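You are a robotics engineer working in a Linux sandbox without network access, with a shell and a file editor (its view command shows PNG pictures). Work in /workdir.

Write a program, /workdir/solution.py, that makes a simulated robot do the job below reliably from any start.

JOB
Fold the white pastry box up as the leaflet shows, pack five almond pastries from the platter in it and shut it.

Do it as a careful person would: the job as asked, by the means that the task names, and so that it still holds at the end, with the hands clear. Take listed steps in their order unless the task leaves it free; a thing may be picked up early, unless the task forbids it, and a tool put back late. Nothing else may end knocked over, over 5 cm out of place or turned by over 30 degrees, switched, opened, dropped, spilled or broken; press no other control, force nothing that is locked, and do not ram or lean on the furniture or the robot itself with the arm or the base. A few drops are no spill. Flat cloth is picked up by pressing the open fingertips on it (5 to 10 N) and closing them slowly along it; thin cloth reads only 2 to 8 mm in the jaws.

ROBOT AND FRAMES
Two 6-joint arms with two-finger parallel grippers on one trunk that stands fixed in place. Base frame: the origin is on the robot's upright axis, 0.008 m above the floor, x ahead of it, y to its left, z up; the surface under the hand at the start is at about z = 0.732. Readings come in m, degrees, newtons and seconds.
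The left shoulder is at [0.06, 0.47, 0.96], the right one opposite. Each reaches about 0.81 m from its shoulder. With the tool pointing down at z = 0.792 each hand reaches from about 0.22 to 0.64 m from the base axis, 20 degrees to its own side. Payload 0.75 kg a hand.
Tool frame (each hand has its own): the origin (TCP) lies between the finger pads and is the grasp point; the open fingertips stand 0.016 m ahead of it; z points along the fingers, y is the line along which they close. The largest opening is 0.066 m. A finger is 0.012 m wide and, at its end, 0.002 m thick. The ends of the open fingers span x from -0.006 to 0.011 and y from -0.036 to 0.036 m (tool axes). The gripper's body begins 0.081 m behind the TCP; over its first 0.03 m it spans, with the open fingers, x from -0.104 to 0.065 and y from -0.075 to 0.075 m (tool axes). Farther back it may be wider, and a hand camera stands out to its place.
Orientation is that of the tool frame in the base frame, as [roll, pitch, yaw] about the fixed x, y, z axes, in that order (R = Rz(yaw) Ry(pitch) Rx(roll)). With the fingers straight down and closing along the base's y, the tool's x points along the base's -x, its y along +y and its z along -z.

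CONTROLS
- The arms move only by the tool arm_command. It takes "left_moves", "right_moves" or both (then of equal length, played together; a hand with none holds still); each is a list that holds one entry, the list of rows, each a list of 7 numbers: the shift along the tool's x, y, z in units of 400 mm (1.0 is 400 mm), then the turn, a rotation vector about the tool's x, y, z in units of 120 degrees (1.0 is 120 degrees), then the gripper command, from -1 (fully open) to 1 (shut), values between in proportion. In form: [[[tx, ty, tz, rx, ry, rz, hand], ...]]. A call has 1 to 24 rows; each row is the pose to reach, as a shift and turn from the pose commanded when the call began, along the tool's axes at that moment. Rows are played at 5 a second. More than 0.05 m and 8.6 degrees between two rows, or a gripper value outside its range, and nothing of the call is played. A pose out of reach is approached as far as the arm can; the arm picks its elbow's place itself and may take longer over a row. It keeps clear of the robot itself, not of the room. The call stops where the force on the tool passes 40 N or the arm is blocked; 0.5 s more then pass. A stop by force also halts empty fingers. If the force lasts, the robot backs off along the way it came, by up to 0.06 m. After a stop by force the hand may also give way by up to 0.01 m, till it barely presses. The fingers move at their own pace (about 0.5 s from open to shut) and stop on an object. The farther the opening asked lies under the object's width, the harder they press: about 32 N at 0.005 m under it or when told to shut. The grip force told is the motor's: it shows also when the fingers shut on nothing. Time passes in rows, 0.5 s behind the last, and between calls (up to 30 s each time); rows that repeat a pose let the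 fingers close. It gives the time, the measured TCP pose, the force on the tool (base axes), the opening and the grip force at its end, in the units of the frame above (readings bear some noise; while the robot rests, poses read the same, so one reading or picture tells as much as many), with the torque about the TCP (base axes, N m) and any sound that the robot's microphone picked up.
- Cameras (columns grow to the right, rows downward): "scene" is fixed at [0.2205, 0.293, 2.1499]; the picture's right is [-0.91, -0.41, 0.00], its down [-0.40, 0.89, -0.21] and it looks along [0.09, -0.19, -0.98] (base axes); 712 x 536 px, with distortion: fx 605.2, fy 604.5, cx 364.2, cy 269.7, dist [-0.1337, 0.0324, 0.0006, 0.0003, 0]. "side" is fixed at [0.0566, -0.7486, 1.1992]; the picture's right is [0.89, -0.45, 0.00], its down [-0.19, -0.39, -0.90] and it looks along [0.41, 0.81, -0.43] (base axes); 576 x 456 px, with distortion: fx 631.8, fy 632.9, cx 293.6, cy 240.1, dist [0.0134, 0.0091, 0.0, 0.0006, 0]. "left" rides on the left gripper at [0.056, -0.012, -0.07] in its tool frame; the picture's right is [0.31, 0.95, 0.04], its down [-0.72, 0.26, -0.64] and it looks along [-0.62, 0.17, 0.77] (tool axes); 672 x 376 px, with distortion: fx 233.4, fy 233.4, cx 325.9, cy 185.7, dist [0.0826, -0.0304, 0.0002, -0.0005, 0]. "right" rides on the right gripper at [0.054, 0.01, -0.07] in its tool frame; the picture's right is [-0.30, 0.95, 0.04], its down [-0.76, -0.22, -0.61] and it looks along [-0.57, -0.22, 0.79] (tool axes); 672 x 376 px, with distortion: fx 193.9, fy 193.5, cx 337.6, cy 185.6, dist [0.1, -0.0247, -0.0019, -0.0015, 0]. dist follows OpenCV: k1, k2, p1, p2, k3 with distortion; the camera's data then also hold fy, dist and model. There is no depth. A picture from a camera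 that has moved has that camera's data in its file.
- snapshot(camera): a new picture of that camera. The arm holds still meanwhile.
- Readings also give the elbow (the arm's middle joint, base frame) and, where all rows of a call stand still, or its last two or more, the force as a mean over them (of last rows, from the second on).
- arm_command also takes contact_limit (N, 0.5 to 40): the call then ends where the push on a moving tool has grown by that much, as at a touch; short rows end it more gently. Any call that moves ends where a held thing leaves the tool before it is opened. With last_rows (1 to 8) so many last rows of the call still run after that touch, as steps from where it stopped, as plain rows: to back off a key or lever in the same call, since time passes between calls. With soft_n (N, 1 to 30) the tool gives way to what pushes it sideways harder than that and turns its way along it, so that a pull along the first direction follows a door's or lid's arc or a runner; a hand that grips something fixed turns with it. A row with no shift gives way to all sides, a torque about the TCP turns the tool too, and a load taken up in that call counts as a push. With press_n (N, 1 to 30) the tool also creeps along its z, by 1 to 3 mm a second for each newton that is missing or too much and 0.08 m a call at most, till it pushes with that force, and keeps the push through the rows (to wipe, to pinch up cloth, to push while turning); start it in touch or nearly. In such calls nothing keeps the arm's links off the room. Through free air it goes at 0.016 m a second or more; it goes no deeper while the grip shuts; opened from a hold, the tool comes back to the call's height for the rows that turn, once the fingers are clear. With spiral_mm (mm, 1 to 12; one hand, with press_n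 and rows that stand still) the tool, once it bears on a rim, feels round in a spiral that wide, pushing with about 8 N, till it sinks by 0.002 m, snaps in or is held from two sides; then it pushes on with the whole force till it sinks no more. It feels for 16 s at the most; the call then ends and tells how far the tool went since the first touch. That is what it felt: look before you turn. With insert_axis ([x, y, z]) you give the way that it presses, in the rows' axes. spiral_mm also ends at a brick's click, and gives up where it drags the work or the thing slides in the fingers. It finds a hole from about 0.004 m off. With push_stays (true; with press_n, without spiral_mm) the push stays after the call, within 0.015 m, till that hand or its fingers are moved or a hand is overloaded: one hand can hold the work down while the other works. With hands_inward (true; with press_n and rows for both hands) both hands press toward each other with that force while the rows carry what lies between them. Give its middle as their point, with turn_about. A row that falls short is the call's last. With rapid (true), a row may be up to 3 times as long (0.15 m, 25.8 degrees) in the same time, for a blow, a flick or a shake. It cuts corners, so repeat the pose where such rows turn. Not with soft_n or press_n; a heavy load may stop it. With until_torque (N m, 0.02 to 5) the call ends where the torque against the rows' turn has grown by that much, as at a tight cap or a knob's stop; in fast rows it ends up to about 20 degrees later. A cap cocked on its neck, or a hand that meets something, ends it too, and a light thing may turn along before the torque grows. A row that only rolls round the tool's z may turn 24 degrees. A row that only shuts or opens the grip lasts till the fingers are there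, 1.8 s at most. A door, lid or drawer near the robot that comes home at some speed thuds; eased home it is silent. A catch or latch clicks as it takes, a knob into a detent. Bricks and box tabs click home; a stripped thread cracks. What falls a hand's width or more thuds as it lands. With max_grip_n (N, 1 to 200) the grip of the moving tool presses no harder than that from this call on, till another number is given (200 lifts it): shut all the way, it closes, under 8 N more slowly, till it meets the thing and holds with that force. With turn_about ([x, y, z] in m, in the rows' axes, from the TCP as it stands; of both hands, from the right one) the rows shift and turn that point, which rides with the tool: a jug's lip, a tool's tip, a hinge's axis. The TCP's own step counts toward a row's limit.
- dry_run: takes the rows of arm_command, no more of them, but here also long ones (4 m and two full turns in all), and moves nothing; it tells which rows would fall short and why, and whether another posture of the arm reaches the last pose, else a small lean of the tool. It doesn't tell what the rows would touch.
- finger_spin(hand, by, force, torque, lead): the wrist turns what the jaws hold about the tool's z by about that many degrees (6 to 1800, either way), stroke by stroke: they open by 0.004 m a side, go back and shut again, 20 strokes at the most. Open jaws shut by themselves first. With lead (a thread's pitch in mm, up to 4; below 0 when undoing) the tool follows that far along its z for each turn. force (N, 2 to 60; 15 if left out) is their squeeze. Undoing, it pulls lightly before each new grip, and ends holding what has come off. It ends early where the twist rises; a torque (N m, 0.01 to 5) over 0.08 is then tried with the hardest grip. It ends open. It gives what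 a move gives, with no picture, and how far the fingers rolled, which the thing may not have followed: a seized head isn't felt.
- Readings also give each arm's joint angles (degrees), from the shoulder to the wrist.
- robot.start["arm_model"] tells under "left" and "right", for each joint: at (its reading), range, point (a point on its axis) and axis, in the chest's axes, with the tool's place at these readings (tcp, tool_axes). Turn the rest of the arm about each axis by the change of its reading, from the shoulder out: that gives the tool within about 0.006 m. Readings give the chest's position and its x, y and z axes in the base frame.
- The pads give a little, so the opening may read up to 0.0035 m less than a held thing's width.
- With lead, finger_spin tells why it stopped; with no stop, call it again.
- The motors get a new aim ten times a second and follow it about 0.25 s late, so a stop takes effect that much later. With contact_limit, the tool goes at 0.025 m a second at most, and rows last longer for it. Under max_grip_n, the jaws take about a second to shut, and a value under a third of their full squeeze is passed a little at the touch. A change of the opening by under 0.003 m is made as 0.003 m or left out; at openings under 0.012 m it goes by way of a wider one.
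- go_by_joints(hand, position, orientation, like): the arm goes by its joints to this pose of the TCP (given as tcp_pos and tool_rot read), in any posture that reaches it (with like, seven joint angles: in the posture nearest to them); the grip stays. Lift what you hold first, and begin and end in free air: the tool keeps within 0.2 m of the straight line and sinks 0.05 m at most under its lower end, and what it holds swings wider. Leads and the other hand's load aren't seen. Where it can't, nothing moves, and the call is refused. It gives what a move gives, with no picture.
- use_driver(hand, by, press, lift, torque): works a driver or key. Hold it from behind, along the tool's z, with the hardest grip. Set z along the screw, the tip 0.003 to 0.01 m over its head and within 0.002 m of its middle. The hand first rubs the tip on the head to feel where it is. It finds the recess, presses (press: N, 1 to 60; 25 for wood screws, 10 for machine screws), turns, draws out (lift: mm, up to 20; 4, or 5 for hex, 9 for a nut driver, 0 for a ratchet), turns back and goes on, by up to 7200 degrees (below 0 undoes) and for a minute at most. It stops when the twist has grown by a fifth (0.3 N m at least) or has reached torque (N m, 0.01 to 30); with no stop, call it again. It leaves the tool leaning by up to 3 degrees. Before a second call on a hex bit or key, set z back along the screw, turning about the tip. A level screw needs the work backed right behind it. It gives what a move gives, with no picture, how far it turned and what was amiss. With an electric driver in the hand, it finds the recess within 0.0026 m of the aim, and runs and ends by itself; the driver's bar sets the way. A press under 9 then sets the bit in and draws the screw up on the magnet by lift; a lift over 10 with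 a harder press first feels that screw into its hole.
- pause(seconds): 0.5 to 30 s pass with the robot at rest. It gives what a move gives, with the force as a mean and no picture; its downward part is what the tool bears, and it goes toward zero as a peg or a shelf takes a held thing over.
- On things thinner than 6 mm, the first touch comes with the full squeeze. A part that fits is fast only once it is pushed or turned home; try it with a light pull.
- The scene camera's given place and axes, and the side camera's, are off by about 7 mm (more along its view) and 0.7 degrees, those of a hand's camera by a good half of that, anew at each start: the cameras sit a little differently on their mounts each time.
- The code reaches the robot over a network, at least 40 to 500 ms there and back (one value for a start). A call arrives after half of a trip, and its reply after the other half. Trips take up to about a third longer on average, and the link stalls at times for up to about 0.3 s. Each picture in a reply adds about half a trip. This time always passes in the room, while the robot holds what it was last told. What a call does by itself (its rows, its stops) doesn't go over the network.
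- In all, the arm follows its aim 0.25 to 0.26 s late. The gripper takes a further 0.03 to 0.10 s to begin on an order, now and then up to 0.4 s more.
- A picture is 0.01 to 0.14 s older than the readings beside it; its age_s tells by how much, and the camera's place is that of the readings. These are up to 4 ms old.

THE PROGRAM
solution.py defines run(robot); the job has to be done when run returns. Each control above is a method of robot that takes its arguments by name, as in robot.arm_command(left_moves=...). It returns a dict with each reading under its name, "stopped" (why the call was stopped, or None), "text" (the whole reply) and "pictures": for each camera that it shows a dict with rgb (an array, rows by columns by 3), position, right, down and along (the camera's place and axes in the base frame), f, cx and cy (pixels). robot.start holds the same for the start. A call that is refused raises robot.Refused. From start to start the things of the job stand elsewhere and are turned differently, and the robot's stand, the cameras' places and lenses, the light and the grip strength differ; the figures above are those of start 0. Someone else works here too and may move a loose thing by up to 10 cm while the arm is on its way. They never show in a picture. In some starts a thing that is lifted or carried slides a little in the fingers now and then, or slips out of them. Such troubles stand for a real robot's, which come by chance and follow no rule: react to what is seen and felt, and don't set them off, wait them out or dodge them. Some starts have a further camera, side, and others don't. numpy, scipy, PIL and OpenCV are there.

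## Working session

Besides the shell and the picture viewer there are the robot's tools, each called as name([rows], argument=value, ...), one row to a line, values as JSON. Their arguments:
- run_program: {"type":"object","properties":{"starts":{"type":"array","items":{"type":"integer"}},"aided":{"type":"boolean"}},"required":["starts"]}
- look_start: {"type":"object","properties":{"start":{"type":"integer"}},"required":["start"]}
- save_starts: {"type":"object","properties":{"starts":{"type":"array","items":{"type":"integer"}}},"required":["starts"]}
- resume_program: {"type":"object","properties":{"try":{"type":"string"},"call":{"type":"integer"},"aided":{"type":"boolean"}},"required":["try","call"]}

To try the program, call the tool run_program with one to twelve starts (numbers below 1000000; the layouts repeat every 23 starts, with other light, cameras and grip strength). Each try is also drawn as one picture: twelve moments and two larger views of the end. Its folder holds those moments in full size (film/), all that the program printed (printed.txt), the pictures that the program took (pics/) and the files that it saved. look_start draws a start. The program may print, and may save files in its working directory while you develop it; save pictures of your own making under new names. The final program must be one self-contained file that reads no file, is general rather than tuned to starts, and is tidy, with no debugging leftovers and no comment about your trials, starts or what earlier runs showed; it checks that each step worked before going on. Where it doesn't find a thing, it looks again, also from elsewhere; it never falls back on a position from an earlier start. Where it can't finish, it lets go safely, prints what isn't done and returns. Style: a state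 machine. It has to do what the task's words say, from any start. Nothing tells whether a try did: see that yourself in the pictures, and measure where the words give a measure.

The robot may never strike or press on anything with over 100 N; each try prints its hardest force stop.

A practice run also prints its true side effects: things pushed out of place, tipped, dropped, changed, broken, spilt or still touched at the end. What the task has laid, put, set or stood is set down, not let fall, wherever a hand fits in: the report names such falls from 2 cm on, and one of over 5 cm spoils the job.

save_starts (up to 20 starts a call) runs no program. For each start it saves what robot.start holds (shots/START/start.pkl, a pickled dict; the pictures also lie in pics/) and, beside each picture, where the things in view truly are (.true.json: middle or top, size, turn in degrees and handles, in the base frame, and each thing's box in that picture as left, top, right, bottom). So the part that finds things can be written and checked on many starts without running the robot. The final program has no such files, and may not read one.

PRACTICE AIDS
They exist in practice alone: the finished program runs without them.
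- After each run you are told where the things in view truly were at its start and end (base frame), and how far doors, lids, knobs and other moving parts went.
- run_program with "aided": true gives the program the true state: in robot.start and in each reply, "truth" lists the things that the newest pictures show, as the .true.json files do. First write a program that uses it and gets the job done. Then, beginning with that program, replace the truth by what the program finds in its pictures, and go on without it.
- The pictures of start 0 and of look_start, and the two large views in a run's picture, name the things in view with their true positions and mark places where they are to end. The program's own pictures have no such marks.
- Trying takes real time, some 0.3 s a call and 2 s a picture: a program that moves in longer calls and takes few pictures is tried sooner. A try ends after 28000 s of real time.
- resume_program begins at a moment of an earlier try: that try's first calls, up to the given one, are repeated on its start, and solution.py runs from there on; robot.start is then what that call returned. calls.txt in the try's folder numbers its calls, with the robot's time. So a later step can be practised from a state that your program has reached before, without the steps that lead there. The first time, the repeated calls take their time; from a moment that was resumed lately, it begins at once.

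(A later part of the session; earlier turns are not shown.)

```bash
cd /workdir && cat src/box.py src/room.py src/see.py
```

```text
CARD = 0.003
HALF = CARD / 2
FOOT = (0, -0.0931, -HALF)
LOCKED = {"front": 90, "rim": 90, "inner": 90, "near front ear": 90, "far front ear": 90}
SPRUNG = {"front": 52, "rim": 53, "inner": 57}


def mirrored(half):
    return half + [(-x, y) for x, y in half[::-1]]


def blank():
    """The die-cut blank: name -> (parent, hinge point, outward direction, outline), flat, in mm.

    x runs from the near side to the far side, y from the front wall to the lid.
    """
    parts = {
        "floor": (None, (0, 0), (0, 1), mirrored([(111.5, -91.6), (111.5, 91.6)])),
        "front": ("floor", (0, -91.6), (0, -1), mirrored([(111.5, -140.8), (111.5, -91.6)])),
        "rim": ("front", (0, -140.8), (0, -1), mirrored([(109.2, -147.5), (109.2, -140.8)])),
        "inner": ("rim", (0, -147.5), (0, -1),
                  mirrored([(45, -195.1), (45, -198.2), (78, -198.2), (78, -195.1), (106.4, -195.1), (108.9, -147.5)])),
        "back": ("floor", (0, 91.6), (0, 1), mirrored([(111.5, 91.6), (111.5, 140.8)])),
        "lid": ("back", (0, 140.8), (0, 1), mirrored([(107.5, 140.8), (107.5, 314)])),
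        "flap": ("lid", (0, 314), (0, 1), mirrored([(102.7, 314), (91, 355.3)])),
    }
    for side, s in (("near", -1), ("far", 1)):
        for name, parent, hinge, out, outline in (
                ("side", "floor", (111.5, 0), (1, 0), [(111.5, -88.2), (161.1, -88.2), (161.1, 88.2), (111.5, 88.2)]),
                ("front ear", side + " side", (136.8, -88.2), (0, -1),
                 [(113.8, -148.6), (149, -148.6), (159.2, -130), (159.2, -88.2), (113.8, -88.2)]),
                ("back ear", side + " side", (136.8, 88.2), (0, 1),
                 [(113.8, 88.2), (159.2, 88.2), (159.2, 126), (149, 144.4), (113.8, 144.4)]),
                ("wing", "lid", (106.6, 227.5), (1, 0),
                 [(106.6, 146), (118, 149.5), (128, 158), (138.2, 171.9), (148.5, 191.2), (148.5, 291.7), (106.6, 307.8)])):
            parts[f"{side} {name}"] = (parent, (s * hinge[0], hinge[1]), (s * out[0], out[1]),
                                       [(s * x, y) for x, y in outline][::s])
    return parts


class Panel:
    """A stiff part of the blank. Its frame: x along its crease, y across the panel, z to the box's inside."""

    def __init__(self, parent, hinge, out, outline):
        self.parent = parent
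        self.flat = frame(tool_axes(UP, vec(*out, 0)), vec(*hinge, 0) / 1000)
        self.outline = apply(inv(self.flat), np.c_[outline, np.zeros(len(outline))] / 1000)
        self.length = self.outline[:, 1].max()
        marks, ways = [], []
        for a, b in zip(self.outline, np.roll(self.outline, -1, 0)):
            count = int(np.linalg.norm(b - a) / 0.004)
            marks.extend(np.linspace(a, b, count + 1)[1:-1])
            ways.extend([unit(b - a)] * (count - 1))
        self.marks, self.ways = np.array(marks), np.array(ways)


PANELS = {name: Panel(*data) for name, data in blank().items()}


class Box:
    """Where the box's floor is and how far each crease is bent."""

    LINKS = [(list(PANELS).index(panel.parent), inv(PANELS[panel.parent].flat) @ panel.flat)
             for panel in PANELS.values() if panel.parent]

    def __init__(self, pose, angles=None):
        self.pose = pose
        self.angles = {name: 0.0 for name in PANELS} | (angles or {})

    def frames(self):
        frames = frame(turn((1, 0, 0), list(self.angles.values())))
        frames[0] = self.pose
        for k, (parent, link) in enumerate(self.LINKS, 1):
            frames[k] = frames[parent] @ link @ frames[k]
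        return frames

    def panel(self, name):
        return self.frames()[list(PANELS).index(name)]

    def crease(self, name):
        """The frame that the panel would have if its own crease were flat."""
        return self.bent({name: 0}).panel(name)

    @property
    def locked(self):
        return self.angles["front"] + self.angles["rim"] + self.angles["inner"] > 255

    @property
    def tipped(self):
        return self.pose[2, 1] > 0.05

    @property
    def standing_sides(self):
        return [name for name in ("near side", "far side") if self.angles[name] > 55]

    def bent(self, angles):
        return Box(self.pose, self.angles | angles)

    def faces(self, eye):
        """For each panel, the frame of the face that is seen from the eye."""
        frames = self.frames()
        frames[:, :3, 3] += HALF * frames[:, :3, 2] * np.sign(((eye - frames[:, :3, 3]) * frames[:, :3, 2]).sum(1))[:, None]
        return dict(zip(PANELS, frames))

    def drawing(self, eye):
        """The (label, corners) of the faces seen from the eye, hindmost first."""
        faces = [(k, apply(T, PANELS[name].outline)) for k, (name, T) in enumerate(self.faces(eye).items(), 1)]
        return sorted(faces, key=lambda face: face[1][:, 2].mean() - 0.1 * np.linalg.norm(face[1].mean(0) - eye))

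    def blocks(self):
        return [block(T, panel.outline.min(0), panel.outline.max(0)) for T, panel in zip(self.frames(), PANELS.values())]

    def rim(self):
        """Points along the edges of all panels."""
        return np.vstack([apply(T, np.linspace(panel.outline, np.roll(panel.outline, 1, 0), 8).reshape(-1, 3))
                          for T, panel in zip(self.frames(), PANELS.values())])


class Pastry:
    """A pastry: its frame (x along it, z up, in its middle) and its length, width and height."""

    SIZE = vec(0.099, 0.0345, 0.0235)

    def __init__(self, pose, size):
        self.pose, self.size = pose, np.asarray(size, float)

    def hold(self, tilt):
        """Fingers across the pastry, their tips close over what it lies on."""
        depth = (self.size[2] / 2 - 0.003 - self.size[1] / 2 * abs(sin(tilt))) / cos(tilt)
        return self.pose @ frame(turn((1, 0, 0), tilt) @ DOWN) @ shift(0, 0, depth)

    def rolled(self, angle):
        """The pastry rolled about its length and raised so that it rests on its edge."""
        rise = (self.size[1] * abs(sin(angle)) - self.size[2] * (1 - cos(angle))) / 2
        return Pastry(self.pose @ frame(turn((1, 0, 0), angle), (0, 0, rise)), self.size)

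    def lies_at(self, slot):
        D = inv(slot.pose) @ self.pose
        return abs(D[0, 3]) < 0.014 and abs(D[1, 3]) < 0.012 and abs(D[1, 0]) < sin(14)


def block(pose, low, high):
    return inv(pose), np.asarray(low, float), np.asarray(high, float)


def clearance(balls, blocks):
    """Least distance between balls (x, y, z, radius) and blocks."""
    least = 1.0
    for undo, low, high in blocks:
        P = apply(undo, balls[:, :3])
        out = np.maximum(low - P, P - high)
        least = min(least, (np.linalg.norm(np.maximum(out, 0), axis=1) + np.minimum(out.max(1), 0) - balls[:, 3]).min())
    return least


def grasp(flip, lean):
    """The tool's pose in the frame of a step: turned over or not, and leaning about the closing line."""
    return (shift(0, 0, -0.0049 * abs(sin(lean))) @ frame(turn((0, 1, 0), lean) @ turn(UP, 180 * flip))
            @ shift(-0.0033, 0, 0))


def spaced(frames, density=1):
    """Frames along the way through the given ones, not far apart and not needlessly close."""
    def apart(A, B):
        return density * max(np.linalg.norm(B[:3, 3] - A[:3, 3]) / 0.04, np.linalg.norm(rotvec(A[:3, :3].T @ B[:3, :3])) / 14)

    out = [frames[0]]
    for B in frames[1:]:
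        A, count = out[-1], int(apart(out[-1], B))
        if apart(A, B) > 0.45 or B is frames[-1]:
            out += [blend(A, B, t) for t in np.arange(1, count + 1) / (count + 1)] + [B]
    return out


class Task:
    """The frames that a hand is to go through, led by one that lies `above` the first (a height or a vector).

    The tool may lean by up to `lean`, or by the angles listed there. The hand keeps off the box if that is `solid`.
    Meanwhile the other hand stands at the end of the task `partner`.
    """

    def __init__(self, arm, frames, gap, lean=0, above=0.06, solid=True, partner=None):
        self.arm, self.gap, self.solid, self.partner = arm, gap, solid, partner
        leans = sorted(range(-lean, lean + 1, 10) if np.isscalar(lean) else lean, key=abs)
        self.grasps = [(abs(lean) / 150, grasp(flip, lean)) for lean in leans for flip in (0, 1)]
        self.frames = [shift(above * UP if np.isscalar(above) else above) @ frames[0], *frames]
        self.samples = spaced(self.frames)


class Cramped(Trouble):
    """The box has to stand elsewhere for this step; the arguments are the poses that lead there."""


class Stuck(Trouble):
    """There is no place for the box where this step can be done."""


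class Mover(Rig):
    """Brings the hands to their work without touching anything on the way."""

    PARK = vec(-65, -10, 100, 0, 90, 0)
    BODY = [block(np.eye(4), (-0.3, -0.63, 0.775), (0.187, 0.63, 0.836))] + [
        block(shift(0.06, y, 0.83), (-0.1, -0.1, 0), (0.135, 0.1, 0.06)) for y in (-0.47, 0.47)]

    def __init__(self, robot):
        super().__init__(robot)
        self.box, self.origin, self.table, self.things, self.drags = None, None, 0.74, [], 0

    def other(self, arm):
        return self.right if arm is self.left else self.left

    def ease(self, arm, postures, gap, blocks, fingers=False, beside=None):
        """How comfortable a run of postures is: 1 with ample room, below 0 if it can't be done.

        The fingers count against the blocks and the table only if `fingers` is set; `beside` is the other arm.
        """
        if np.abs(np.diff(postures, axis=0)).max(initial=0) > 70:
            return -9.0
        margin = min(arm.margin(q) for q in postures) / 10
        if margin < 0:
            return margin - 2
        balls = arm.balls(postures, gap)
        body, balls = balls[:, 0 if fingers else 6:].reshape(-1, 4), balls.reshape(-1, 4)
        room = min(clearance(balls, self.BODY + self.things), (body[:, 2] - body[:, 3]).min() - self.table + 0.01,
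                   clearance(body, blocks) + 0.01)
        if beside is not None:
            apart = np.linalg.norm(balls[:, None, :3] - beside[:, :3], axis=2) - balls[:, 3:] - beside[:, 3]
            room = min(room, apart.min() + 0.005)
        return min(1.0, margin, room / 0.015)

    def choose(self, task, move=np.eye(4), beside=None, least=-99.0):
        """The best way to hold the tool through a task, the box being moved by `move`: (worth, ease, grasp)."""
        arm, best = task.arm, (-99.0, -99.0, None)
        blocks = Box(move @ self.box.pose, self.box.angles).blocks() if task.solid else []
        if task.partner and beside is None:
            other, G = task.partner.arm, self.choose(task.partner, move)[2]
            if G is None:
                return best
            beside = other.balls(other.angles(move @ task.partner.frames[-1] @ G), task.partner.gap)
        for cost, G in task.grasps:
            if best[0] > 1 - cost:
                break
            postures = list(itertools.takewhile(lambda q: q is not None and arm.margin(q) / 10 > least,
                                                (arm.angles(move @ F @ G) for F in task.samples)))
            if len(postures) == len(task.samples):
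                ease = self.ease(arm, postures, task.gap, blocks, beside=beside)
                worth = ease - cost - abs(postures[0][5] - arm.q[5]) / 4000
                best = max(best, (worth, ease, G), key=lambda option: option[0])
        return best

    def aside(self, arm):
        other = self.other(arm)
        return other.balls(other.q, other.gap)

    def travel(self, arm, goal):
        """Go to these joint angles, by a detour if the straight way is not free."""
        beside, gap, blocks = self.aside(arm), max(arm.gap, arm.aim_gap), self.box.blocks() if self.box else []

        def raised(q, up, back):
            T = arm.chain.forward(q + arm.offset)
            inward = unit((arm.chain.shoulder - T[:3, 3]) * (1, 1, 0))
            return arm.angles(shift(up * UP + back * inward) @ T)

        def ease(stops):
            if any(q is None for q in stops):
                return -9.0
            way = [q for a, b in zip(stops, stops[1:]) for q in np.linspace(a, b, int(np.abs(b - a).max() / 1.5) + 3)]
            return self.ease(arm, way or stops, gap, blocks, True, beside)

        enough, ways = min(0.9, ease([arm.q]), ease([goal])) - 0.05, []
        for rise in [None] + [(up, back) for up in (0.05, 0.11, 0.18) for back in (0, 0.06)]:
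            middle = [raised(q, *rise) for q in (arm.q, goal)] if rise else []
            for stops in [middle[:1], middle[1:], middle][:1 + len(middle)]:
                ways.append((ease([arm.q, *stops, goal]), stops))
                if ways[-1][0] >= enough:
                    break
            if ways[-1][0] >= enough:
                break
        worth, stops = max(ways, key=lambda way: way[0])
        if worth < min(0, enough):
            raise Trouble(f"the {arm.name} arm has no free way")
        for q in stops + [goal]:
            self.jump(arm, q)

    def park(self, *arms):
        for arm in arms:
            if np.abs(arm.q - self.PARK).max() > 8:
                self.travel(arm, self.PARK)

    def best_place(self, tasks, place, low, high, passable=lambda pose: True):
        """Search the poses `place(*x)` for one near x = 0 where these tasks are easy: the ease, and the poses that lead there."""
        here, rim = self.box.pose, apply(inv(self.box.pose), self.box.rim())
        low_points = [apply(inv(here), F[:3, 3]) for task in tasks for F in task.samples if F[2, 3] < self.table + 0.05]

        def spare(pose):
            return clearance(np.pad(apply(pose, rim), ((0, 0), (0, 1))), self.BODY + self.things)

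        def on_table(pose):
            u, v, _ = apply(inv(self.origin) @ pose, [vec(0, 0, 0), *low_points]).T
            return -0.065 < u[0] < 0.16 and -0.35 < v[0] < 0.14 and u.min() > -0.174

        def way_to(pose):
            if on_table(pose) and spare(pose) > enough:
                corners = [frame(A[:3, :3], (B[0, 3], C[1, 3], A[2, 3])) for A, B, C in itertools.product((here, pose), repeat=3)][1:-1]
                for way in [[pose]] + [[corner, pose] for corner in corners]:
                    if all(spare(F) > enough - 0.002 and passable(F) for F in spaced([here, *way], 3)):
                        return way

        random, enough, best = np.random.default_rng(0), min(0.01, spare(here) - 0.001), (-9.0, -9.0, [], 0 * vec(*low))
        for count, scale in ((500, None), (80, 0.15), (60, 0.07), (40, 0.03)):
            xs = best[3] + random.normal(0, scale, (count, len(low))) * (vec(*high) - low) if scale else random.uniform(low, high, (count, len(low)))
            for x in sorted(np.clip(xs, low, high), key=np.linalg.norm):
                cost, ease, pose = np.linalg.norm(x) / 400, 0.8, place(*x)
                way = ease - cost > best[0] and way_to(pose)
                for task in tasks:
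                    if way and ease - cost > best[0]:
                        ease = min(ease, self.choose(task, pose @ inv(here), least=best[0] + cost)[1])
                if way and ease - cost - 2 * max(0, 0.3 - ease) > best[0]:
                    best = ease - cost - 2 * max(0, 0.3 - ease), ease, way, x
        return best[1:3]

    def make_room(self, *tasks):
        """Make sure that the box stands where the hands can do these tasks."""
        def place(x, y, yaw):
            return shift(x / 1000, y / 1000, 0) @ self.box.pose @ frame(turn(UP, yaw / 4))

        now = min(self.choose(task)[1] for task in tasks)
        if now < (0.3 if self.drags < 2 else -0.1):
            swing = 110 * bool(self.box.standing_sides)
            ease, way = self.best_place(tasks, place, (-130, -280, -swing), (130, 200, swing))
            if ease > max(-0.1, now + 0.4 * (now > -0.05)):
                raise Cramped(*way)
        if now < -0.1:
            raise Stuck("there is no room for the hands")

    def approach(self, task, alone=True):
        """Bring the hand to the first frame of the task, held so that it can go through all of them."""
        arm, other = task.arm, self.other(task.arm)
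        if alone:
            self.make_room(task)
        if not self.engaged(other) and self.choose(task, beside=self.aside(arm) + (0, 0, 0, 0.04))[0] < self.choose(task)[0]:
            self.park(other)
        _, ease, G = self.choose(task, beside=self.aside(arm))
        if ease < -0.3:
            raise Trouble(f"the {arm.name} hand has no room")
        self.travel(arm, arm.angles(shift(0.004 * UP) @ task.frames[0] @ G))
        arm.grasp = G
        arm.aim = arm.tips
        return Path(arm).to(task.frames[0], task.gap).to().to()

    def withdraw(self, arm, gap=None, by=0.06):
        """Let go, take the load off and draw the fingers back."""
        back = unit(UP - arm.pose[:3, 2])
        path = Path(arm).to(gap=gap, push=0, rows=2).to()
        self.play(path.to(shift(0.008 * back) @ arm.aim, rows=2).to(shift(by * back) @ arm.aim, step=0.02))

    def engaged(self, arm):
        """Whether the fingers are at the box or down at the table."""
        fingers = arm.balls(arm.q, arm.gap)[:6]
        return arm.pose[2, 3] < self.table + 0.045 or bool(self.box) and clearance(fingers, self.box.blocks()) < 0.008

    def let_go(self, *arms):
        """Open the hands a little and draw them back from whatever they are at."""
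        for arm in arms:
            for by in (0.07, 0.04, 0.02):
                try:
                    if self.engaged(arm):
                        self.play(Path(arm).to(arm.tips, min(OPEN, arm.gap + 0.016), push=0, rows=3), max_grip_n=200)
                        self.withdraw(arm, by=by)
                except Trouble:
                    continue




def hidden(points, eye, balls):
    """Which points the balls hide from the eye."""
    rays, centres = points - eye, balls[:, :3] - eye
    nearest = rays[:, None] * np.clip(rays @ centres.T / (rays ** 2).sum(1)[:, None], 0, 1)[..., None]
    return (np.linalg.norm(nearest - centres, axis=2) < balls[:, 3]).any(1)


def around(view, box, margin, cell):
    """A map of the table under and round the box."""
    pose = frame(tool_axes(UP, np.cross(UP, box.pose[:3, 0])), box.pose[:3, 3])
    rim = apply(inv(pose), box.rim())[:, :2]
    return Map(view, pose, rim.min(0) - margin, rim.max(0) + margin, cell)


def search_box(view, box, reach, yaws):
    """The box shifted and turned on the table to where it covers the most card and the least wood."""
    chart, options = around(view, box, reach + 0.05, 0.005), []
    evidence = np.dstack([chart.card * chart.plain * ramp(chart.bright, 0.3, 0.6) - chart.wood, chart.wood])
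    for yaw in yaws:
        turned = Box(about(box.pose[:3, 3], UP, yaw) @ box.pose, box.angles)
        stencil = (chart.draw(turned.drawing(view.pose[:3, 3])) > 0).astype(np.float32)
        score, move = chart.match(evidence, np.dstack([stencil - cv2.blur(stencil, (9, 9)), -0.25 * stencil]), reach)
        options.append((score, move @ turned.pose))
    return Box(max(options, key=lambda option: option[0])[1], box.angles)


def edge_marks(box, eye, along=0.0):
    return np.vstack([apply(T, PANELS[name].marks + along * PANELS[name].ways) for name, T in box.faces(eye).items()])


def outline(view, box):
    """Which edge marks lie on the box's outline in this view, their pixels, their outward normals, and whether wood lies round them."""
    eye, chart = view.pose[:3, 3], around(view, box, 0.08, 0.002)
    image, marks, ahead = chart.draw(box.drawing(eye)), edge_marks(box, eye), edge_marks(box, eye, 1e-4)
    labels = np.concatenate([[k] * len(panel.marks) for k, panel in enumerate(PANELS.values(), 1)])

    def across(a, b):
        return (b - a)[:, ::-1] * (1, -1) / (np.linalg.norm(b - a, axis=1, keepdims=True) + 1e-12)

    cells, pixels = chart.cells(marks), view.pixels(marks)
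    normals = across(cells, chart.cells(ahead))
    seen = {k: sample(image, cells + k * normals, cv2.INTER_NEAREST) for k in (-4, -2, 2, 4)}
    side = sum(s * ((seen[2 * s] == 0) & (seen[4 * s] == 0) & (seen[-2 * s] == labels)) for s in (-1, 1))
    keep = np.flatnonzero((side != 0) & view.inside(pixels))
    clear = sample(cv2.erode(chart.plain.astype(np.uint8), np.ones((21, 21))), cells[keep], cv2.INTER_NEAREST) > 0
    return keep, pixels[keep], -(side[:, None] * across(pixels, view.pixels(ahead)))[keep], clear


def find_edges(view, box, radius):
    """Seek the card's edge within `radius` pixels of the outline: marks, pixels found, normals, and marks in plain view."""
    keep, pixels, normals, clear = outline(view, box)
    steps = np.arange(-radius - 3, radius + 3.01, 0.25)
    rgb = view.colours(pixels[:, None] + normals[:, None] * steps[:, None])
    white, bright = view.palette.white(rgb), view.palette.bright(rgb)
    wood = (view.palette.grey(rgb) < 0.45) & (bright > 0.22)
    drop, steps = (white[:, 8:-16] - white[:, 16:-8]) * wood[:, 24:], steps[12:-12]
    peak = drop.max(1, keepdims=True)
    weights = np.maximum(drop - 0.6 * peak, 0) * (np.abs(steps - steps[drop.argmax(1), None]) < 2)
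    offsets, found = weights @ steps / (weights.sum(1) + 1e-9), peak[:, 0] > 0.15
    plain = wood[:, len(steps) // 2 + 24] | clear & (bright[:, len(steps) // 2:][:, :25].min(1) > 0.5)
    return keep[found], (pixels + normals * offsets[:, None])[found], normals[found], plain.sum()


def refit(misfit, x, spread, wide, narrow):
    """One least-squares step, x being about 0 within `spread`, that ever more plays down misfits over `narrow`."""
    errors, step = misfit(x), 0 * x
    J = np.column_stack([(misfit(x + 0.01 * e) - errors) / 0.01 for e in np.eye(len(x))])
    for scale in np.geomspace(wide, narrow, 10):
        weighted, prior = J.T / (1 + ((errors + J @ step) / scale) ** 2), (scale / 2 / spread) ** 2
        step = -np.linalg.solve(weighted @ J + np.diag(prior), weighted @ errors + prior * x)
    return x + step, weighted @ J


def align(model, views, spread, radii):
    """Fit the box `model(x)` to the views, x being about 0 within `spread`.

    Gives x, its information matrix, and how many marks fit and are in plain view.
    """
    x = np.zeros(len(spread))
    for radius in radii:
        edges = [find_edges(view, model(x), radius) for view in views]

        def misfit(x):
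            box = model(x)
            return np.concatenate([((view.pixels(edge_marks(box, view.pose[:3, 3])[keep]) - found) * normals).sum(1)
                                   for view, (keep, found, normals, _) in zip(views, edges)])

        x, information = refit(misfit, x, spread / 3, radius, max(0.6, radius / 6))
    return x, information, (np.abs(misfit(x)) < 1).sum(), sum(edge[3] for edge in edges)


def beyond(x, y, half, corner=0.0):
    """How far points lie outside a rectangle with rounded corners."""
    a, b = np.abs(x) - half[0] + corner, np.abs(y) - half[1] + corner
    return np.hypot(np.maximum(a, 0), np.maximum(b, 0)) + np.minimum(np.maximum(a, b), 0) - corner


def contrast(half, corner, inner, outer):
    """A stencil: the mean of a band inside a rectangle's edge less that of a band outside it."""
    def weights(x, y):
        d = beyond(x, y, half, corner)
        inside, outside = ramp(-d, 0, 0.002) * (d > -inner), ramp(d, 0, 0.002) * ramp(outer - d, 0, 0.002)
        return inside / inside.sum() - outside / outside.sum()
    return weights


def find_platter(view, table):
    """The platter's frame and half size, or None."""
    chart = Map(view, shift(0, 0, table + 0.006), (0.15, -0.6), (0.85, 0.3), 0.003)
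    plain, options = 1 - ramp(chart.tan, 0.2, 0.8) - chart.card * ramp(chart.bright, 0.6, 0.8) / 2, []
    for half in np.outer((0.94, 0.97, 1, 1.03, 1.06), (0.166, 0.074)):
        options.append((*chart.find(plain, contrast(half, 0, 0.015, 0.012), 0.21, range(0, 180, 2)), half))
    score, pose, half = max(options, key=lambda option: option[0])
    return (pose, half) if score > 0.3 else None


def find_leaflet(view, box):
    """The leaflet, which stands leaning back, as a list of one block or none."""
    chart = Map(view, shift(0, 0, box.pose[2, 3]), (0.3, -0.45), (0.85, 0.9), 0.003)
    taken = ndimage.binary_dilation(chart.draw(box.drawing(view.pose[:3, 3])), iterations=2)
    parts, count = ndimage.label(ndimage.binary_opening((chart.card > 0.6) & (chart.bright > 0.6) & ~taken, iterations=2))
    sizes = np.bincount(parts.ravel(), minlength=2)[1:]
    if sizes.max() < 500:
        return []
    sheet = ndimage.binary_fill_holes(parts == 1 + sizes.argmax())
    edge, options = chart.points[sheet & ~ndimage.binary_erosion(sheet)], []
    for yaw in range(-50, 51):
        P = edge @ turn(UP, yaw)
        options.append((P[P[:, 0] < P[:, 0].min() + 0.008], yaw))
    foot, yaw = max(options, key=lambda option: len(option[0]))
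    pose = frame(turn(UP, yaw)) @ shift(foot[:, 0].min(), 0, foot[0, 2]) @ frame(turn((0, 1, 0), 25))
    return [block(pose, (0, foot[:, 1].min() - 0.005, 0), (0.3, foot[:, 1].max() + 0.005, 0.3))]


class Backdrop:
    """Where bare wood lies behind the box, so that whatever is white there must be the box."""

    def __init__(self, view, table, things):
        self.chart, self.things = Map(view, shift(0, 0, table), (0.15, -0.7), (1.0, 1.0), 0.005), things
        parts, _ = ndimage.label(ndimage.binary_opening(self.chart.wood > 0.7, iterations=2))
        largest = parts == 1 + np.bincount(parts.ravel(), minlength=2)[1:].argmax()
        self.top = cv2.fillConvexPoly(np.zeros(parts.shape, np.uint8), cv2.convexHull(np.argwhere(largest)[:, ::-1].astype(np.int32)), 1)
        self.top = ndimage.binary_erosion(self.top).astype(np.uint8)

    def __call__(self, chart):
        plain = sample(self.top, (chart.onto(self.chart.pose) - self.chart.low) / self.chart.cell) > 0
        for undo, low, high in self.things:
            axes = [0, 1, 2] if undo[2, 2] > 0.99 else [1, 2, 0]
            at = chart.onto(inv(undo) @ frame(np.eye(3)[:, axes]))
            plain &= ((at < low[axes[:2]] - 0.004) | (at > high[axes[:2]] + 0.004)).any(-1)
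        return plain
```

```bash
cd /workdir && cat src/watch.py src/pack.py src/job.py exp/common.py
```

```text
class Watcher(Mover):
    """Finds the things, calibrates the arms and the cameras on the flat blank, and keeps track of the box."""

    ARM_SPREAD = vec(1.5, 0.6, 0.6, 3, 3, 3, 0.4, 0.4, 0.4, 4, 4, 8)

    def __init__(self, robot):
        super().__init__(robot)
        self.scene_mount, self.palettes, self.platter, self.leaflet = np.eye(4), {}, None, []
        self.backdrop, self.windows, self.seen = None, {}, None
        self.lenses = {camera: View(robot.start["pictures"][camera]) for camera in ("scene", *HANDS)}

    def look(self, camera):
        view = View(self.robot.snapshot(camera=camera)["pictures"][camera])
        if camera in HANDS:
            arm = self.arms[HANDS.index(camera)]
            view.posture = arm.chain.inverse(view.pose @ inv(arm.told_mount), arm.q)
            view.pose = arm.chain.forward(view.posture + arm.offset) @ arm.mount
        else:
            view.pose = view.pose @ self.scene_mount
        view.palette, view.backdrop = self.palettes.get(camera), self.backdrop
        if view.palette is None:
            chart = around(view, self.box, 0.08, 0.005) if self.box else Map(
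                view, shift(0, 0, self.table), (0.25, -0.35), (0.62, 0.55), 0.005)
            view.palette = Palette(chart.rgb)
        return view

    def sighting(self, arm, target, heading, slope, distance, roll, lift=0.3):
        """Joint angles that show the target in the part of the hand's picture that the fingers leave free."""
        sight = tool_axes(arm.mount[:3, 2] - lift * arm.mount[:3, 1], vec(0, 1, 0))
        R = turn(UP, heading) @ turn((0, 1, 0), slope - 90) @ DOWN @ turn(UP, roll)
        return arm.angles(frame(R, target - distance * R[:, 2]) @ inv(frame(sight, arm.mount[:3, 3])))

    def find_blank(self):
        """Look over the table for the flat blank and what stands round it; gives the view."""
        self.park(*self.arms)
        view = self.look("scene")
        rough = search_box(view, Box(shift(0.42, 0.15, self.table)), 0.25, range(-48, 49, 4))
        x, _, fitting, plain = align(lambda x: Box(rough.pose @ motion([0, 0, *x])), [view], vec(3, 10, 10, 10), (6, 3, 2))
        if fitting < max(150, 0.7 * plain):
            raise Trouble("the flat box is not to be seen")
        self.box, self.palettes["scene"] = Box(rough.pose @ motion([0, 0, *x])), view.palette
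        self.survey(view)
        return view

    def survey(self, view):
        self.origin, self.table = self.box.pose, self.box.pose[2, 3] - HALF
        self.leaflet, self.platter = find_leaflet(view, self.box), find_platter(view, self.table)
        if self.platter is None:
            raise Trouble("the platter is not to be seen")
        pose, half = self.platter
        self.things = self.leaflet + [block(pose, (*-half, -0.006), (*half, 0.024))]
        self.backdrop = Backdrop(view, self.table, self.things)

    def sight_blank(self, view, box, radii):
        """The blank's pose in the camera's frame and the weights of that measurement, or None."""
        guess = inv(view.pose) @ box.pose
        x, information, fitting, plain = align(lambda x: Box(view.pose @ motion(x) @ guess), [view],
                                               vec(4, 4, 4, 20, 20, 20), radii)
        if fitting < max(50, 0.75 * plain):
            return None
        covariance = np.linalg.inv(information + 1e-4 * np.eye(6)) + np.diag(vec(0.05, 0.05, 0.05, 0.3, 0.3, 0.3) ** 2)
        return motion(x) @ guess, np.linalg.cholesky(np.linalg.inv(covariance)).T

    def survey_postures(self, arm, count):
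        """Postures, as unlike each other as can be, from which the hand's camera sees the blank."""
        random, options = np.random.default_rng(0), []
        for _ in range(3000):
            target = apply(self.box.pose, random.uniform((-0.08, -0.14, 0), (0.08, 0.12, 0)))
            q = self.sighting(arm, target, *random.uniform((-180, 40, 0.22, -50), (180, 80, 0.36, 50)))
            if arm.margin(q) > 12 and len(options) < 120:
                T, balls = arm.chain.forward(q), arm.balls(q, OPEN)
                if T[2, 2] < -0.6 and T[2, 3] > self.table + 0.09 and clearance(balls, self.BODY + self.things) > 0.045:
                    options.append((T[2, 3], q))
        if len(options) < count:
            raise Trouble(f"the {arm.name} hand can't get a view of the box")
        postures, scale = np.array([q for _, q in sorted(options, key=lambda option: -option[0])]), vec(2, 2, 1.5, 1.5, 1.5, 0.6)
        chosen = [postures[0]]
        while len(chosen) < count:
            chosen.append(postures[np.linalg.norm((postures[:, None] - chosen) * scale, axis=2).min(1).argmax()])
        for k in range(1, count):
            chosen[k:] = sorted(chosen[k:], key=lambda q: np.abs(q - chosen[k - 1]).max())
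        return chosen

    def adjust(self, sights, x):
        """Fit the joints' offsets, the cameras' mounts and the blank's pose to all sights; gives the misfit of each."""
        def misfit(x):
            blank, parts = self.origin @ motion([0, 0, *x[24:]]), dict(zip(self.arms, x[:24].reshape(2, 2, 6)))
            out = []
            for arm, view, seen, weights in sights:
                camera = arm.chain.forward(view.posture + parts[arm][0]) @ arm.told_mount @ motion(parts[arm][1])
                out.append(weights @ amounts(inv(camera) @ blank @ inv(seen)))
            return np.concatenate(out)

        for _ in range(2):
            x[:] = refit(misfit, x, np.r_[self.ARM_SPREAD, self.ARM_SPREAD, 2, 25, 25, 25], 30, 2)[0]
        for arm, (offset, mount) in zip(self.arms, x[:24].reshape(2, 2, 6)):
            arm.offset, arm.mount = offset, arm.told_mount @ motion(mount)
        self.box = Box(self.origin @ motion([0, 0, *x[24:]]))
        return np.abs(misfit(x)).reshape(-1, 6).max(1)

    def calibrate(self):
        """Look at the blank from many postures, to learn where the fingers and the cameras truly are."""
        scene, sights = self.find_blank(), []
        before, x = self.box, np.zeros(28)
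        for arm in self.arms:
            for q in self.survey_postures(arm, 12):
                self.travel(arm, q)
                self.take(self.robot.pause(seconds=0.5))
                view = self.look(arm.name)
                rough = sum(sight[0] is arm for sight in sights) < 4
                seen = None if rough else self.sight_blank(view, self.box, (8, 5, 3, 2))
                seen = seen or self.sight_blank(view, search_box(view, self.box, 0.07, range(-9, 10, 3)), (20, 12, 8, 5, 3, 2))
                if seen:
                    sights.append((arm, view, *seen))
                    misfits = self.adjust(sights, x)
                self.note('sight %s' % (seen and misfits.round(1)[-3:]))
            self.park(arm)
        for arm in self.arms:
            good = [sight[1] for k, sight in enumerate(sights) if sight[0] is arm and misfits[k] < 5]
            if len(good) < 7:
                raise Trouble(f"the {arm.name} hand's views of the box don't agree")
            self.palettes[arm.name] = Palette(np.vstack([around(view, self.box, 0.08, 0.01).rgb for view in good]))
            lit = self.palettes[arm.name].bright(np.max([view.rgb for view in good], 0)) > 0.5
            self.windows[arm.name] = cv2.blur(np.pad(lit[3:-3, 3:-3], 3).astype(np.float32), (15, 15))
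        self.scene_mount = self.scene_mount @ self.scene_error(scene, before)
        calibrated = self.box.pose
        view = self.find_blank()
        if np.abs(amounts(inv(calibrated) @ self.box.pose)[2:5]).max() > 1.5:
            raise Trouble("the box was moved while it was being looked at")
        self.box, self.seen = Box(calibrated), Box(calibrated)
        self.survey(view)

    def scene_error(self, view, box):
        """The least change of the scene camera's pose that puts the blank, seen as `box`, where the arms found it."""
        seen = self.sight_blank(view, box, (3, 2, 2))
        if seen is None:
            raise Trouble("the flat box is not to be seen")

        def misfit(x):
            error = amounts(inv(view.pose @ motion(x)) @ self.box.pose @ inv(seen[0]))
            return np.r_[5 * seen[1] @ error, x / (0.7, 0.7, 0.7, 7, 7, 14)]

        return motion(optimize.least_squares(misfit, np.zeros(6)).x)

    def lookout(self, arm):
        """Bring the hand to where its camera sees the box from the side and leaves the scene camera's view free."""
        points, lens, eye = self.box.rim()[::5], self.lenses[arm.name], self.lenses["scene"].pose[:3, 3]
        middle, beside = points.mean(0), self.aside(arm)
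        facing = rotvec(self.box.pose[:3, :3])[2] + (-15 if arm is self.left else 75)

        def worth(q):
            if arm.margin(q) < 10:
                return -9.0
            lens.pose, balls = arm.chain.forward(q + arm.offset) @ arm.mount, arm.balls(q, arm.gap)
            shown = sample(self.windows[arm.name], lens.pixels(points)) * ~hidden(points, lens.pose[:3, 3], beside)
            best = middle - 0.3 * vec(cos(45) * cos(facing), cos(45) * sin(facing), -sin(45))
            return (1.5 * shown.mean() - hidden(points, eye, balls + (0, 0, 0, 0.01)).mean()
                    - 1.5 * np.linalg.norm(lens.pose[:3, 3] - best) - np.abs(q - arm.q).max() / 3000)

        options = [self.sighting(arm, middle, facing + swing, *rest, 0.45) for swing, *rest in itertools.product(
            range(-45, 46, 15), (38, 48, 58), (0.3, 0.37), (-160, -50, -20, 0, 20, 50, 160))]
        for q in sorted(options, key=worth, reverse=True):
            if self.ease(arm, [q], arm.gap, self.box.blocks(), True, beside) == 1:
                if worth(q) > worth(arm.q) + 0.08:
                    self.travel(arm, q)
                return

    def see(self, *arms):
        """Look at the box from above and with these hands, and bring its model up to date."""
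        for arm in arms:
            self.lookout(arm)
        self.play(*(Path(arm).to(arm.tips, OPEN, rows=2).to(rows=2) for arm in arms), max_grip_n=200)
        self.track([self.look(camera) for camera in ["scene"] + [arm.name for arm in arms]])

    def watch(self):
        self.see(*self.arms)
        return True

    def search(self):
        """Look for the box farther afield, at first with the arms out of the way."""
        self.let_go(*self.arms)
        self.park(*self.arms)
        self.box = search_box(self.look("scene"), self.resting(), 0.3, range(-60, 61, 4))
        return self.watch()

    def resting(self):
        """The box set down on the table."""
        pose = frame(tool_axes(UP, self.box.pose[:3, 1]), (*self.box.pose[:2, 3], self.table + HALF))
        return Box(pose, self.box.angles)

    def track(self, views):
        """Fit the box to the views: as it is expected, as it was last seen, or with its front sprung open."""
        held = self.box.tipped and self.right.gap < 0.015
        boxes = [self.box if held else self.resting()]
        for angles in [self.seen.angles] + ([SPRUNG, LOCKED] if self.seen.angles["rim"] > 20 else []):
            if all(max(abs(box.angles[name] - angles[name]) for name in angles) > 20 for box in boxes):
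                boxes.append(boxes[0].bent(angles))
        if not held:
            boxes = [search_box(views[0], box, 0.14, range(-30, 31, 3)) for box in boxes]
        evidence = [Evidence(view, boxes) for view in views]
        box = Tracker(evidence, boxes[0]).solve(boxes)
        self.misfit = evidence[0].misfit(box)
        if evidence[0].misfit(box) > 0.08:
            raise Trouble("the box doesn't look as it should")
        self.box, self.seen = box, box.bent({})

    def approach(self, task, alone=True):
        """Bring the hand to its task, and make sure that the box has stayed where it was."""
        path = super().approach(task, alone)
        if not self.engaged(self.other(task.arm)):
            self.confirm()
        return path

    def confirm(self):
        view = self.look("scene")
        found = search_box(view, self.box, 0.12, range(-18, 19, 3))
        evidence = Evidence(view, [self.box, found])
        if evidence.score(found.frames()) > evidence.score(self.box.frames()) + 1200:
            raise Trouble("the box has been moved")


class Packer(Folder):
    """Moves the pastries into the box."""

    def slots(self, size=Pastry.SIZE):
        """Places in the box, in the order of packing: one along the back wall and four side by side before it."""
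        outer, height = 0.083 - size[1] / 2, HALF + size[2] / 2
        return [Pastry(self.box.pose @ frame(turn(UP, yaw), (u, v, height)), size)
                for u, v, yaw in [(0, 0.058, 0)] + [(u, -0.02, 90) for u in np.linspace(outer, -outer, 4)]]

    def plan_packing(self):
        """Tasks that stand for setting the pastries down."""
        first, far, *_, near = self.slots()
        return [Task(self.right, [F], 0.045, 30) for F in (first.hold(18), far.hold(0), near.hold(0))]

    def elbow_room(self, pastry, others):
        """How far each finger may stand off the pastry, to come down between it and what lies beside it."""
        steps, room = np.arange(0.001, 0.017, 0.001), []
        for side in (-1, 1):
            points = apply(pastry.pose, np.outer(side * (pastry.size[1] / 2 + steps), (0, 1, 0)))
            free = np.abs(beyond(*apply(inv(self.platter[0]), points).T[:2], self.platter[1]) + 0.002) > 0.003
            for other in others:
                free &= beyond(*apply(inv(other.pose), points).T[:2], other.size / 2) > 0
            room.append(max(0.002, np.cumprod(free).sum() / 2000))
        return room

    def plan_transfer(self, arm, pastry, slot, steepest, others):
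        """The best task that takes a pastry to a slot, where the tool may tilt by `steepest`, and how easy it is."""
        room, level, best = self.elbow_room(pastry, others), self.box.pose[2, 3] + 0.068, (-99.0, -99.0, None)
        tilts = itertools.product((0, 10, -10, 18, -18, 26, -26, 33, -33, 40, -40), (0, 10, -10, 18, -18, 26, -26))
        for cost, first, last in sorted((abs(a) / 60 + abs(a - b) / 90, a, b) for a, b in tilts if abs(b) <= steepest and abs(a - b) < 27):
            for half_turn in (0, 180) if best[0] < 0.9 - cost else ():
                pick = pastry.hold(first)
                place = Pastry(slot.pose @ frame(turn(UP, half_turn)), slot.size).rolled(last - first).hold(first)
                over = [shift((level - F[2, 3]) * UP) @ F for F in (pick, place)]
                beside = shift((room[1] - room[0]) / 2 * pastry.pose[:3, 1]) @ pick
                task = Task(arm, [beside, pick, *over, place], min(OPEN, (pastry.size[1] + sum(room)) / cos(first)), 40, 0.05)
                worth, ease, _ = self.choose(task, least=0)
                best = max(best, (worth - cost, ease, task), key=lambda option: option[0])
        return best[1:]

    def next_transfer(self, pastries):
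        """The task that fills the first slot that can be filled.

        A slot beyond the right hand's reach is filled by the left, with a pastry that was laid in a later slot.
        """
        slots = self.slots()
        places = [next((k for k, slot in enumerate(slots) if pastry.lies_at(slot)), len(slots)) for pastry in pastries]

        def urgency(n):
            middle = pastries[n].pose[:3, 3]
            return np.abs(apply(inv(self.box.pose), middle)).max() < 0.11, np.linalg.norm(middle - self.right.chain.shoulder)

        for n in sorted(range(len(pastries)), key=urgency, reverse=True):
            pastry, others = pastries[n], pastries[:n] + pastries[n + 1:]
            for k, arm in itertools.product(sorted(set(range(places[n])) - set(places)), self.arms[::-1]):
                ease, task = self.plan_transfer(arm, pastry, self.slots(pastry.size)[k], 26 if k < 3 else 10, others)
                if ease > 0.15:
                    self.note(f'slot {k} {arm.name} {ease:.1f} gap {task.gap:.3f} tilt {np.degrees(np.arcsin([task.frames[2][2, 1], task.frames[-1][2, 1]])).round()}')
                    return task
        raise Trouble("no further pastry is in sight and in reach")

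    def move_pastry(self, task):
        """Take a pastry with a light grip, carry it low over the front wall and set it down."""
        arm, (_, beside, pick, high, over, place) = task.arm, task.frames
        self.play(self.approach(task, alone=False).to(shift(0.008 * UP) @ beside, step=0.012).to(beside, rows=3).to()); self.note('at', arm)
        short = arm.tips[2, 3] - beside[2, 3]
        if short > 0.003:
            pick, high, over, place = (shift((short + 0.002) * UP) @ F for F in (pick, high, over, place))
        self.play(Path(arm).to(gap=0).to(pick, rows=2).to(rows=5), max_grip_n=4); self.note('grip', arm)
        if not 0.02 < arm.gap < 0.044:
            raise Trouble("no pastry is between the fingers")
        path = Path(arm).to(high, step=0.015).to(over, step=0.03).to().to(shift(0.008 * UP) @ place, step=0.012)
        self.play(path.to(place, rows=3).to(), sliding=False); self.note('down', arm)
        self.play(Path(arm).to(gap=arm.gap + 0.007).to(rows=3), max_grip_n=200)
        self.play(Path(arm).to(shift(0.02 * UP) @ place, step=0.007).to(over, step=0.02))


class State(enum.Enum):
    """The steps of the job, each with the number of turns that it may take."""

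    SURVEY = ("finding the flat box", 4)
    SIDES = ("folding the sides up", 26)
    EARS = ("folding the ears in", 16)
    FRONT = ("raising the front wall", 6)
    CREASE = ("bending the inner wall", 6)
    LOCK = ("locking the inner wall", 12)
    WINGS = ("folding the wings and the flap", 14)
    LID = ("raising the lid", 10)
    PACK = ("packing the pastries", 18)
    SHUT = ("shutting the box", 7)
    DONE = ("", 1)


class Job(Packer):
    """The state machine. In each turn, a state does the next thing that the box is seen to lack, or hands on."""

    def __init__(self, robot):
        super().__init__(robot)
        self.state, self.turns, self.presses = State.SURVEY, collections.Counter(), 0

    def run(self):
        while self.state is not State.DONE and self.turns[self.state] < self.state.value[1] and self.turn():
            self.turns[self.state] += 1
        self.let_go(self.right, self.left)
        self.attempt(self.park, *self.arms)
        if self.state is not State.DONE:
            print("Not done:", ", ".join(state.value[0] for state in list(State)[list(State).index(self.state):-1]))

    def turn(self):
        """One turn of the present state, and a look at what came of it; tells whether the job can go on."""
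        drags = self.drags
        following = self.attempt(getattr(self, "on_" + self.state.name.lower() + "_state"))
        self.drags *= self.drags > drags
        self.state = following or self.state
        return following or self.state is State.SURVEY or any(self.attempt(look) for look in (self.watch, self.search, self.search))

    def attempt(self, action, *arguments):
        """The result of the action, or None if the box had to be moved first or something went wrong."""
        try:
            return action(*arguments)
        except Cramped as cramped:
            self.attempt(self.drag, *cramped.args)
        except Trouble as trouble:
            print(f"While {self.state.value[0]}: {trouble}")
            self.let_go(self.right, self.left)

    def on_survey_state(self):
        self.calibrate()
        return State.SIDES

    def on_sides_state(self):
        sides = [side for side in ("near", "far") if self.box.angles[side + " side"] < 76]
        for side in sorted(sides, key=lambda side: self.box.angles[side + " side"] + self.box.angles[side + " back ear"] < 10):
            angle = self.box.angles[side + " side"]
            try:
                if angle > 12:
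                    return self.turn_up(side + " side", 139, 0 if angle < 45 else -12, hold=3 if angle < 45 else 12)
                return self.raise_by_ear(side) if self.box.angles[side + " back ear"] > 10 else self.lift_ear(side + " back ear")
            except Stuck:
                continue
        if sides:
            raise Stuck("there is no room for the hand")
        return State.EARS

    def on_ears_state(self):
        for name in ("far back ear", "near back ear", "near front ear", "far front ear"):
            if self.box.angles[name] < 74:
                return self.twist_ear(name)
        return State.FRONT

    def on_front_state(self):
        return self.raise_front() if self.box.angles["front"] < 30 else State.CREASE

    def on_crease_state(self):
        return self.crease_front() if self.box.angles["rim"] + self.box.angles["inner"] < 42 else State.LOCK

    def on_lock_state(self):
        if not self.box.locked:
            self.heard, self.presses = "", 0
            return self.lock_front()
        if self.presses >= (1 if self.heard.count("click") >= 2 else 3):
            return State.WINGS
        self.seat_front()
        self.presses += 1

    def on_wings_state(self):
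        angles = self.box.angles
        strokes = [(name, *rest) for name, least, *rest in (("far wing", 45, 140, 3), ("near wing", 45, 140, 3), ("flap", 40, 98, 1))
                   if angles[name] < least]
        if strokes:
            return self.fold_lid(strokes)
        for name in ("near wing", "far wing"):
            if angles[name] < 87:
                return self.press_over(name, 156)
        return State.LID

    def on_lid_state(self):
        if self.box.angles["back"] > 34:
            return State.PACK
        if self.box.angles["back"] > 12:
            return self.stand_lid()
        raising, shutting = self.plan_raising(), self.plan_shutting()
        for tasks in ([*self.plan_packing(), *raising, *shutting], [*raising, *shutting], raising):
            try:
                self.make_room(*tasks)
            except Stuck:
                continue
            return self.lift_lid()
        raise Stuck("there is no room for the hands")

    def on_pack_state(self):
        pastries = self.pastries()
        if all(any(pastry.lies_at(slot) for pastry in pastries) for slot in self.slots()):
            return State.SHUT
        things, self.things = self.things, self.leaflet
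        try:
            self.move_pastry(self.next_transfer(pastries))
        finally:
            self.things = things

    def on_shut_state(self):
        return self.shut_lid() if self.box.angles["back"] + self.box.angles["lid"] < 172 else State.DONE


def run(robot):
    Job(robot).run()

print = lambda *a, **k: __builtins__['print'](*a, **(k or dict(file=_out, flush=True))) if isinstance(__builtins__, dict) else __builtins__.print(*a, **(k or dict(file=_out, flush=True)))
def logged(f):
    def g(x, *a, **k):
        P(f'{x.s.n:3d} t{x.s.o.get("time_s",0):.0f} >>', f.__name__, *[v if isinstance(v, str) else f'{I(v[:2,3]*1000)}/{rotvec(v[:3,:3])[2]:.0f}' for v in a[:1] if isinstance(v, (str, np.ndarray))]); x.last = f.__name__ + ' ' + (a[0] if a and isinstance(a[0], str) else '')
        return f(x, *a, **k)
    return g
class X(Job):
    def __init__(x, robot):
        x.s = Spy(robot); x.log = []; x.last = ''; x.mock = 'Mock' in str(robot)
        if 'arm_model' not in robot.start or not all(c in robot.start.get('pictures', {}) for c in ('scene', *HANDS)):
            x.s.start = dict(robot.start); x.s.start['arm_model'] = MODEL
            x.s.start['pictures'] = {h: x.s.snapshot(camera=h)['pictures'][h] for h in ('scene', *HANDS)}
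        super().__init__(x.s); x.L = x.left; x.R = x.right
    def look(x, camera):
        if x.mock and x.things: return None
        v = super().look(camera); v.camera = camera; v.call = x.s.n; v.truth = x.s.all; return v
    def calibrate(x):
        if x.mock: x.park(*x.arms); x.find_blank(); D = true_box(x.s).pose @ inv(x.box.pose); x.box = true_box(x.s); x.origin = x.box.pose; x.table = x.origin[2, 3] - HALF; x.things = [(u @ inv(D), a, b) for u, a, b in x.things]; x.leaflet = x.things[:-1]; x.platter = (D @ x.platter[0], x.platter[1]); return
        super().calibrate()
        if AIDED: P('calib error', amounts(inv(true_box(x.s).pose) @ x.box.pose).round(1)[2:], *[a.offset.round(1) for a in x.arms], amounts(x.scene_mount).round(1))
        x.dump([], x.box, x.box, [])
    def dump(x, views, guess, box, fresh):
        x.log.append(dict(call=x.s.n, state=x.state.name, last=x.last, guess=(guess.pose, dict(guess.angles)), box=(box.pose, dict(box.angles)), fresh=fresh, heard=x.heard,
                          views=[(v.camera, v.call, v.pose, v.truth) for v in views], balls=[a.balls(a.q, a.gap) for a in x.arms]))
        pickle.dump(dict(log=x.log, origin=x.origin, table=x.table, things=x.things, leaflet=x.leaflet, platter=x.platter, scene_mount=x.scene_mount,
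                         palettes={k: (p.wood, p.card) for k, p in x.palettes.items()}, arms=[(a.offset, a.mount, a.told_mount) for a in x.arms]), open('log.pkl', 'wb'))
    def track(x, views):
        if x.mock: return
        now = {}
        for v in views: x.s.upd(dict(truth=v.truth)); now.update(x.s.now)
        x.s.upd(dict(truth=list(now.values()))); box = true_box(x.s, x.origin[2, 3]); fresh = [NAMES[k] for k in now if k in NAMES]
        fresh += [n.split()[0] + ' side' for n in fresh if n.endswith('ear') and box.angles[n.split()[0] + ' side'] > 7]
        box.angles = {n: (box if n in fresh else x.box).angles[n] for n in PANELS}
        x.dump(views, x.box, box, fresh); x.box = box; x.note('see' + ''.join(' ?' + ''.join(w[0] for w in n.split()) for n in PANELS if n not in fresh and n != 'floor'))
    def pastries(x):
        if x.mock:
            x.ps = getattr(x, 'ps', None) or [Pastry(frame(turn(UP, t['yaw']), t['centre']), t['size']) for t in x.s.r.pastries]; return x.ps
        x.park(x.R); T = {}; views = [x.look('scene')]
        x.lookout(x.R); views += [x.look(c) for c in HANDS]
        for v in views: T.update({tuple(t['size']): t for t in v.truth if t['name'] == 'almond pastry'})
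        x.seen = getattr(x, 'seen', {}) | T; x.last = 'pastries'; x.dump(views, x.box, x.box, [])
        P('   pastries', len(T), *[f"{I(mm(apply(inv(x.box.pose),t['centre'])))}/{t['yaw']:.0f}/{t['tilt']}" for t in x.seen.values()])
        return [Pastry(frame(turn(UP, t['yaw']), t['centre']), t['size']) for t in x.seen.values()]
    def move_pastry(x, task):
        super().move_pastry(task)
        if x.mock: p = min(x.ps, key=lambda p: np.linalg.norm(p.pose[:3, 3] - task.frames[2][:3, 3])); p.pose = task.frames[-1] @ inv(task.frames[2]) @ p.pose
    def note(x, tag, *arms):
        if not x.mock or 'slot' in tag: x.s.say(tag, *arms)
    def go(x, tag, *paths, **k): x.play(*paths, **k); x.note(tag, *[p.arm for p in paths])
for _n in 'lift_ear raise_by_ear turn_up twist_ear drag raise_front crease_front lock_front seat_front take_front fold_aloft press_over lift_lid stand_lid move_pastry shut_lid'.split(): setattr(X, _n, logged(getattr(X, _n)))

def run(robot):
    global AIDED; AIDED = 'truth' in robot.start
    try: x = X(robot); x.mock and setattr(robot, "x", x); main(x)
    except Exception: P(traceback.format_exc()[-900:])
```

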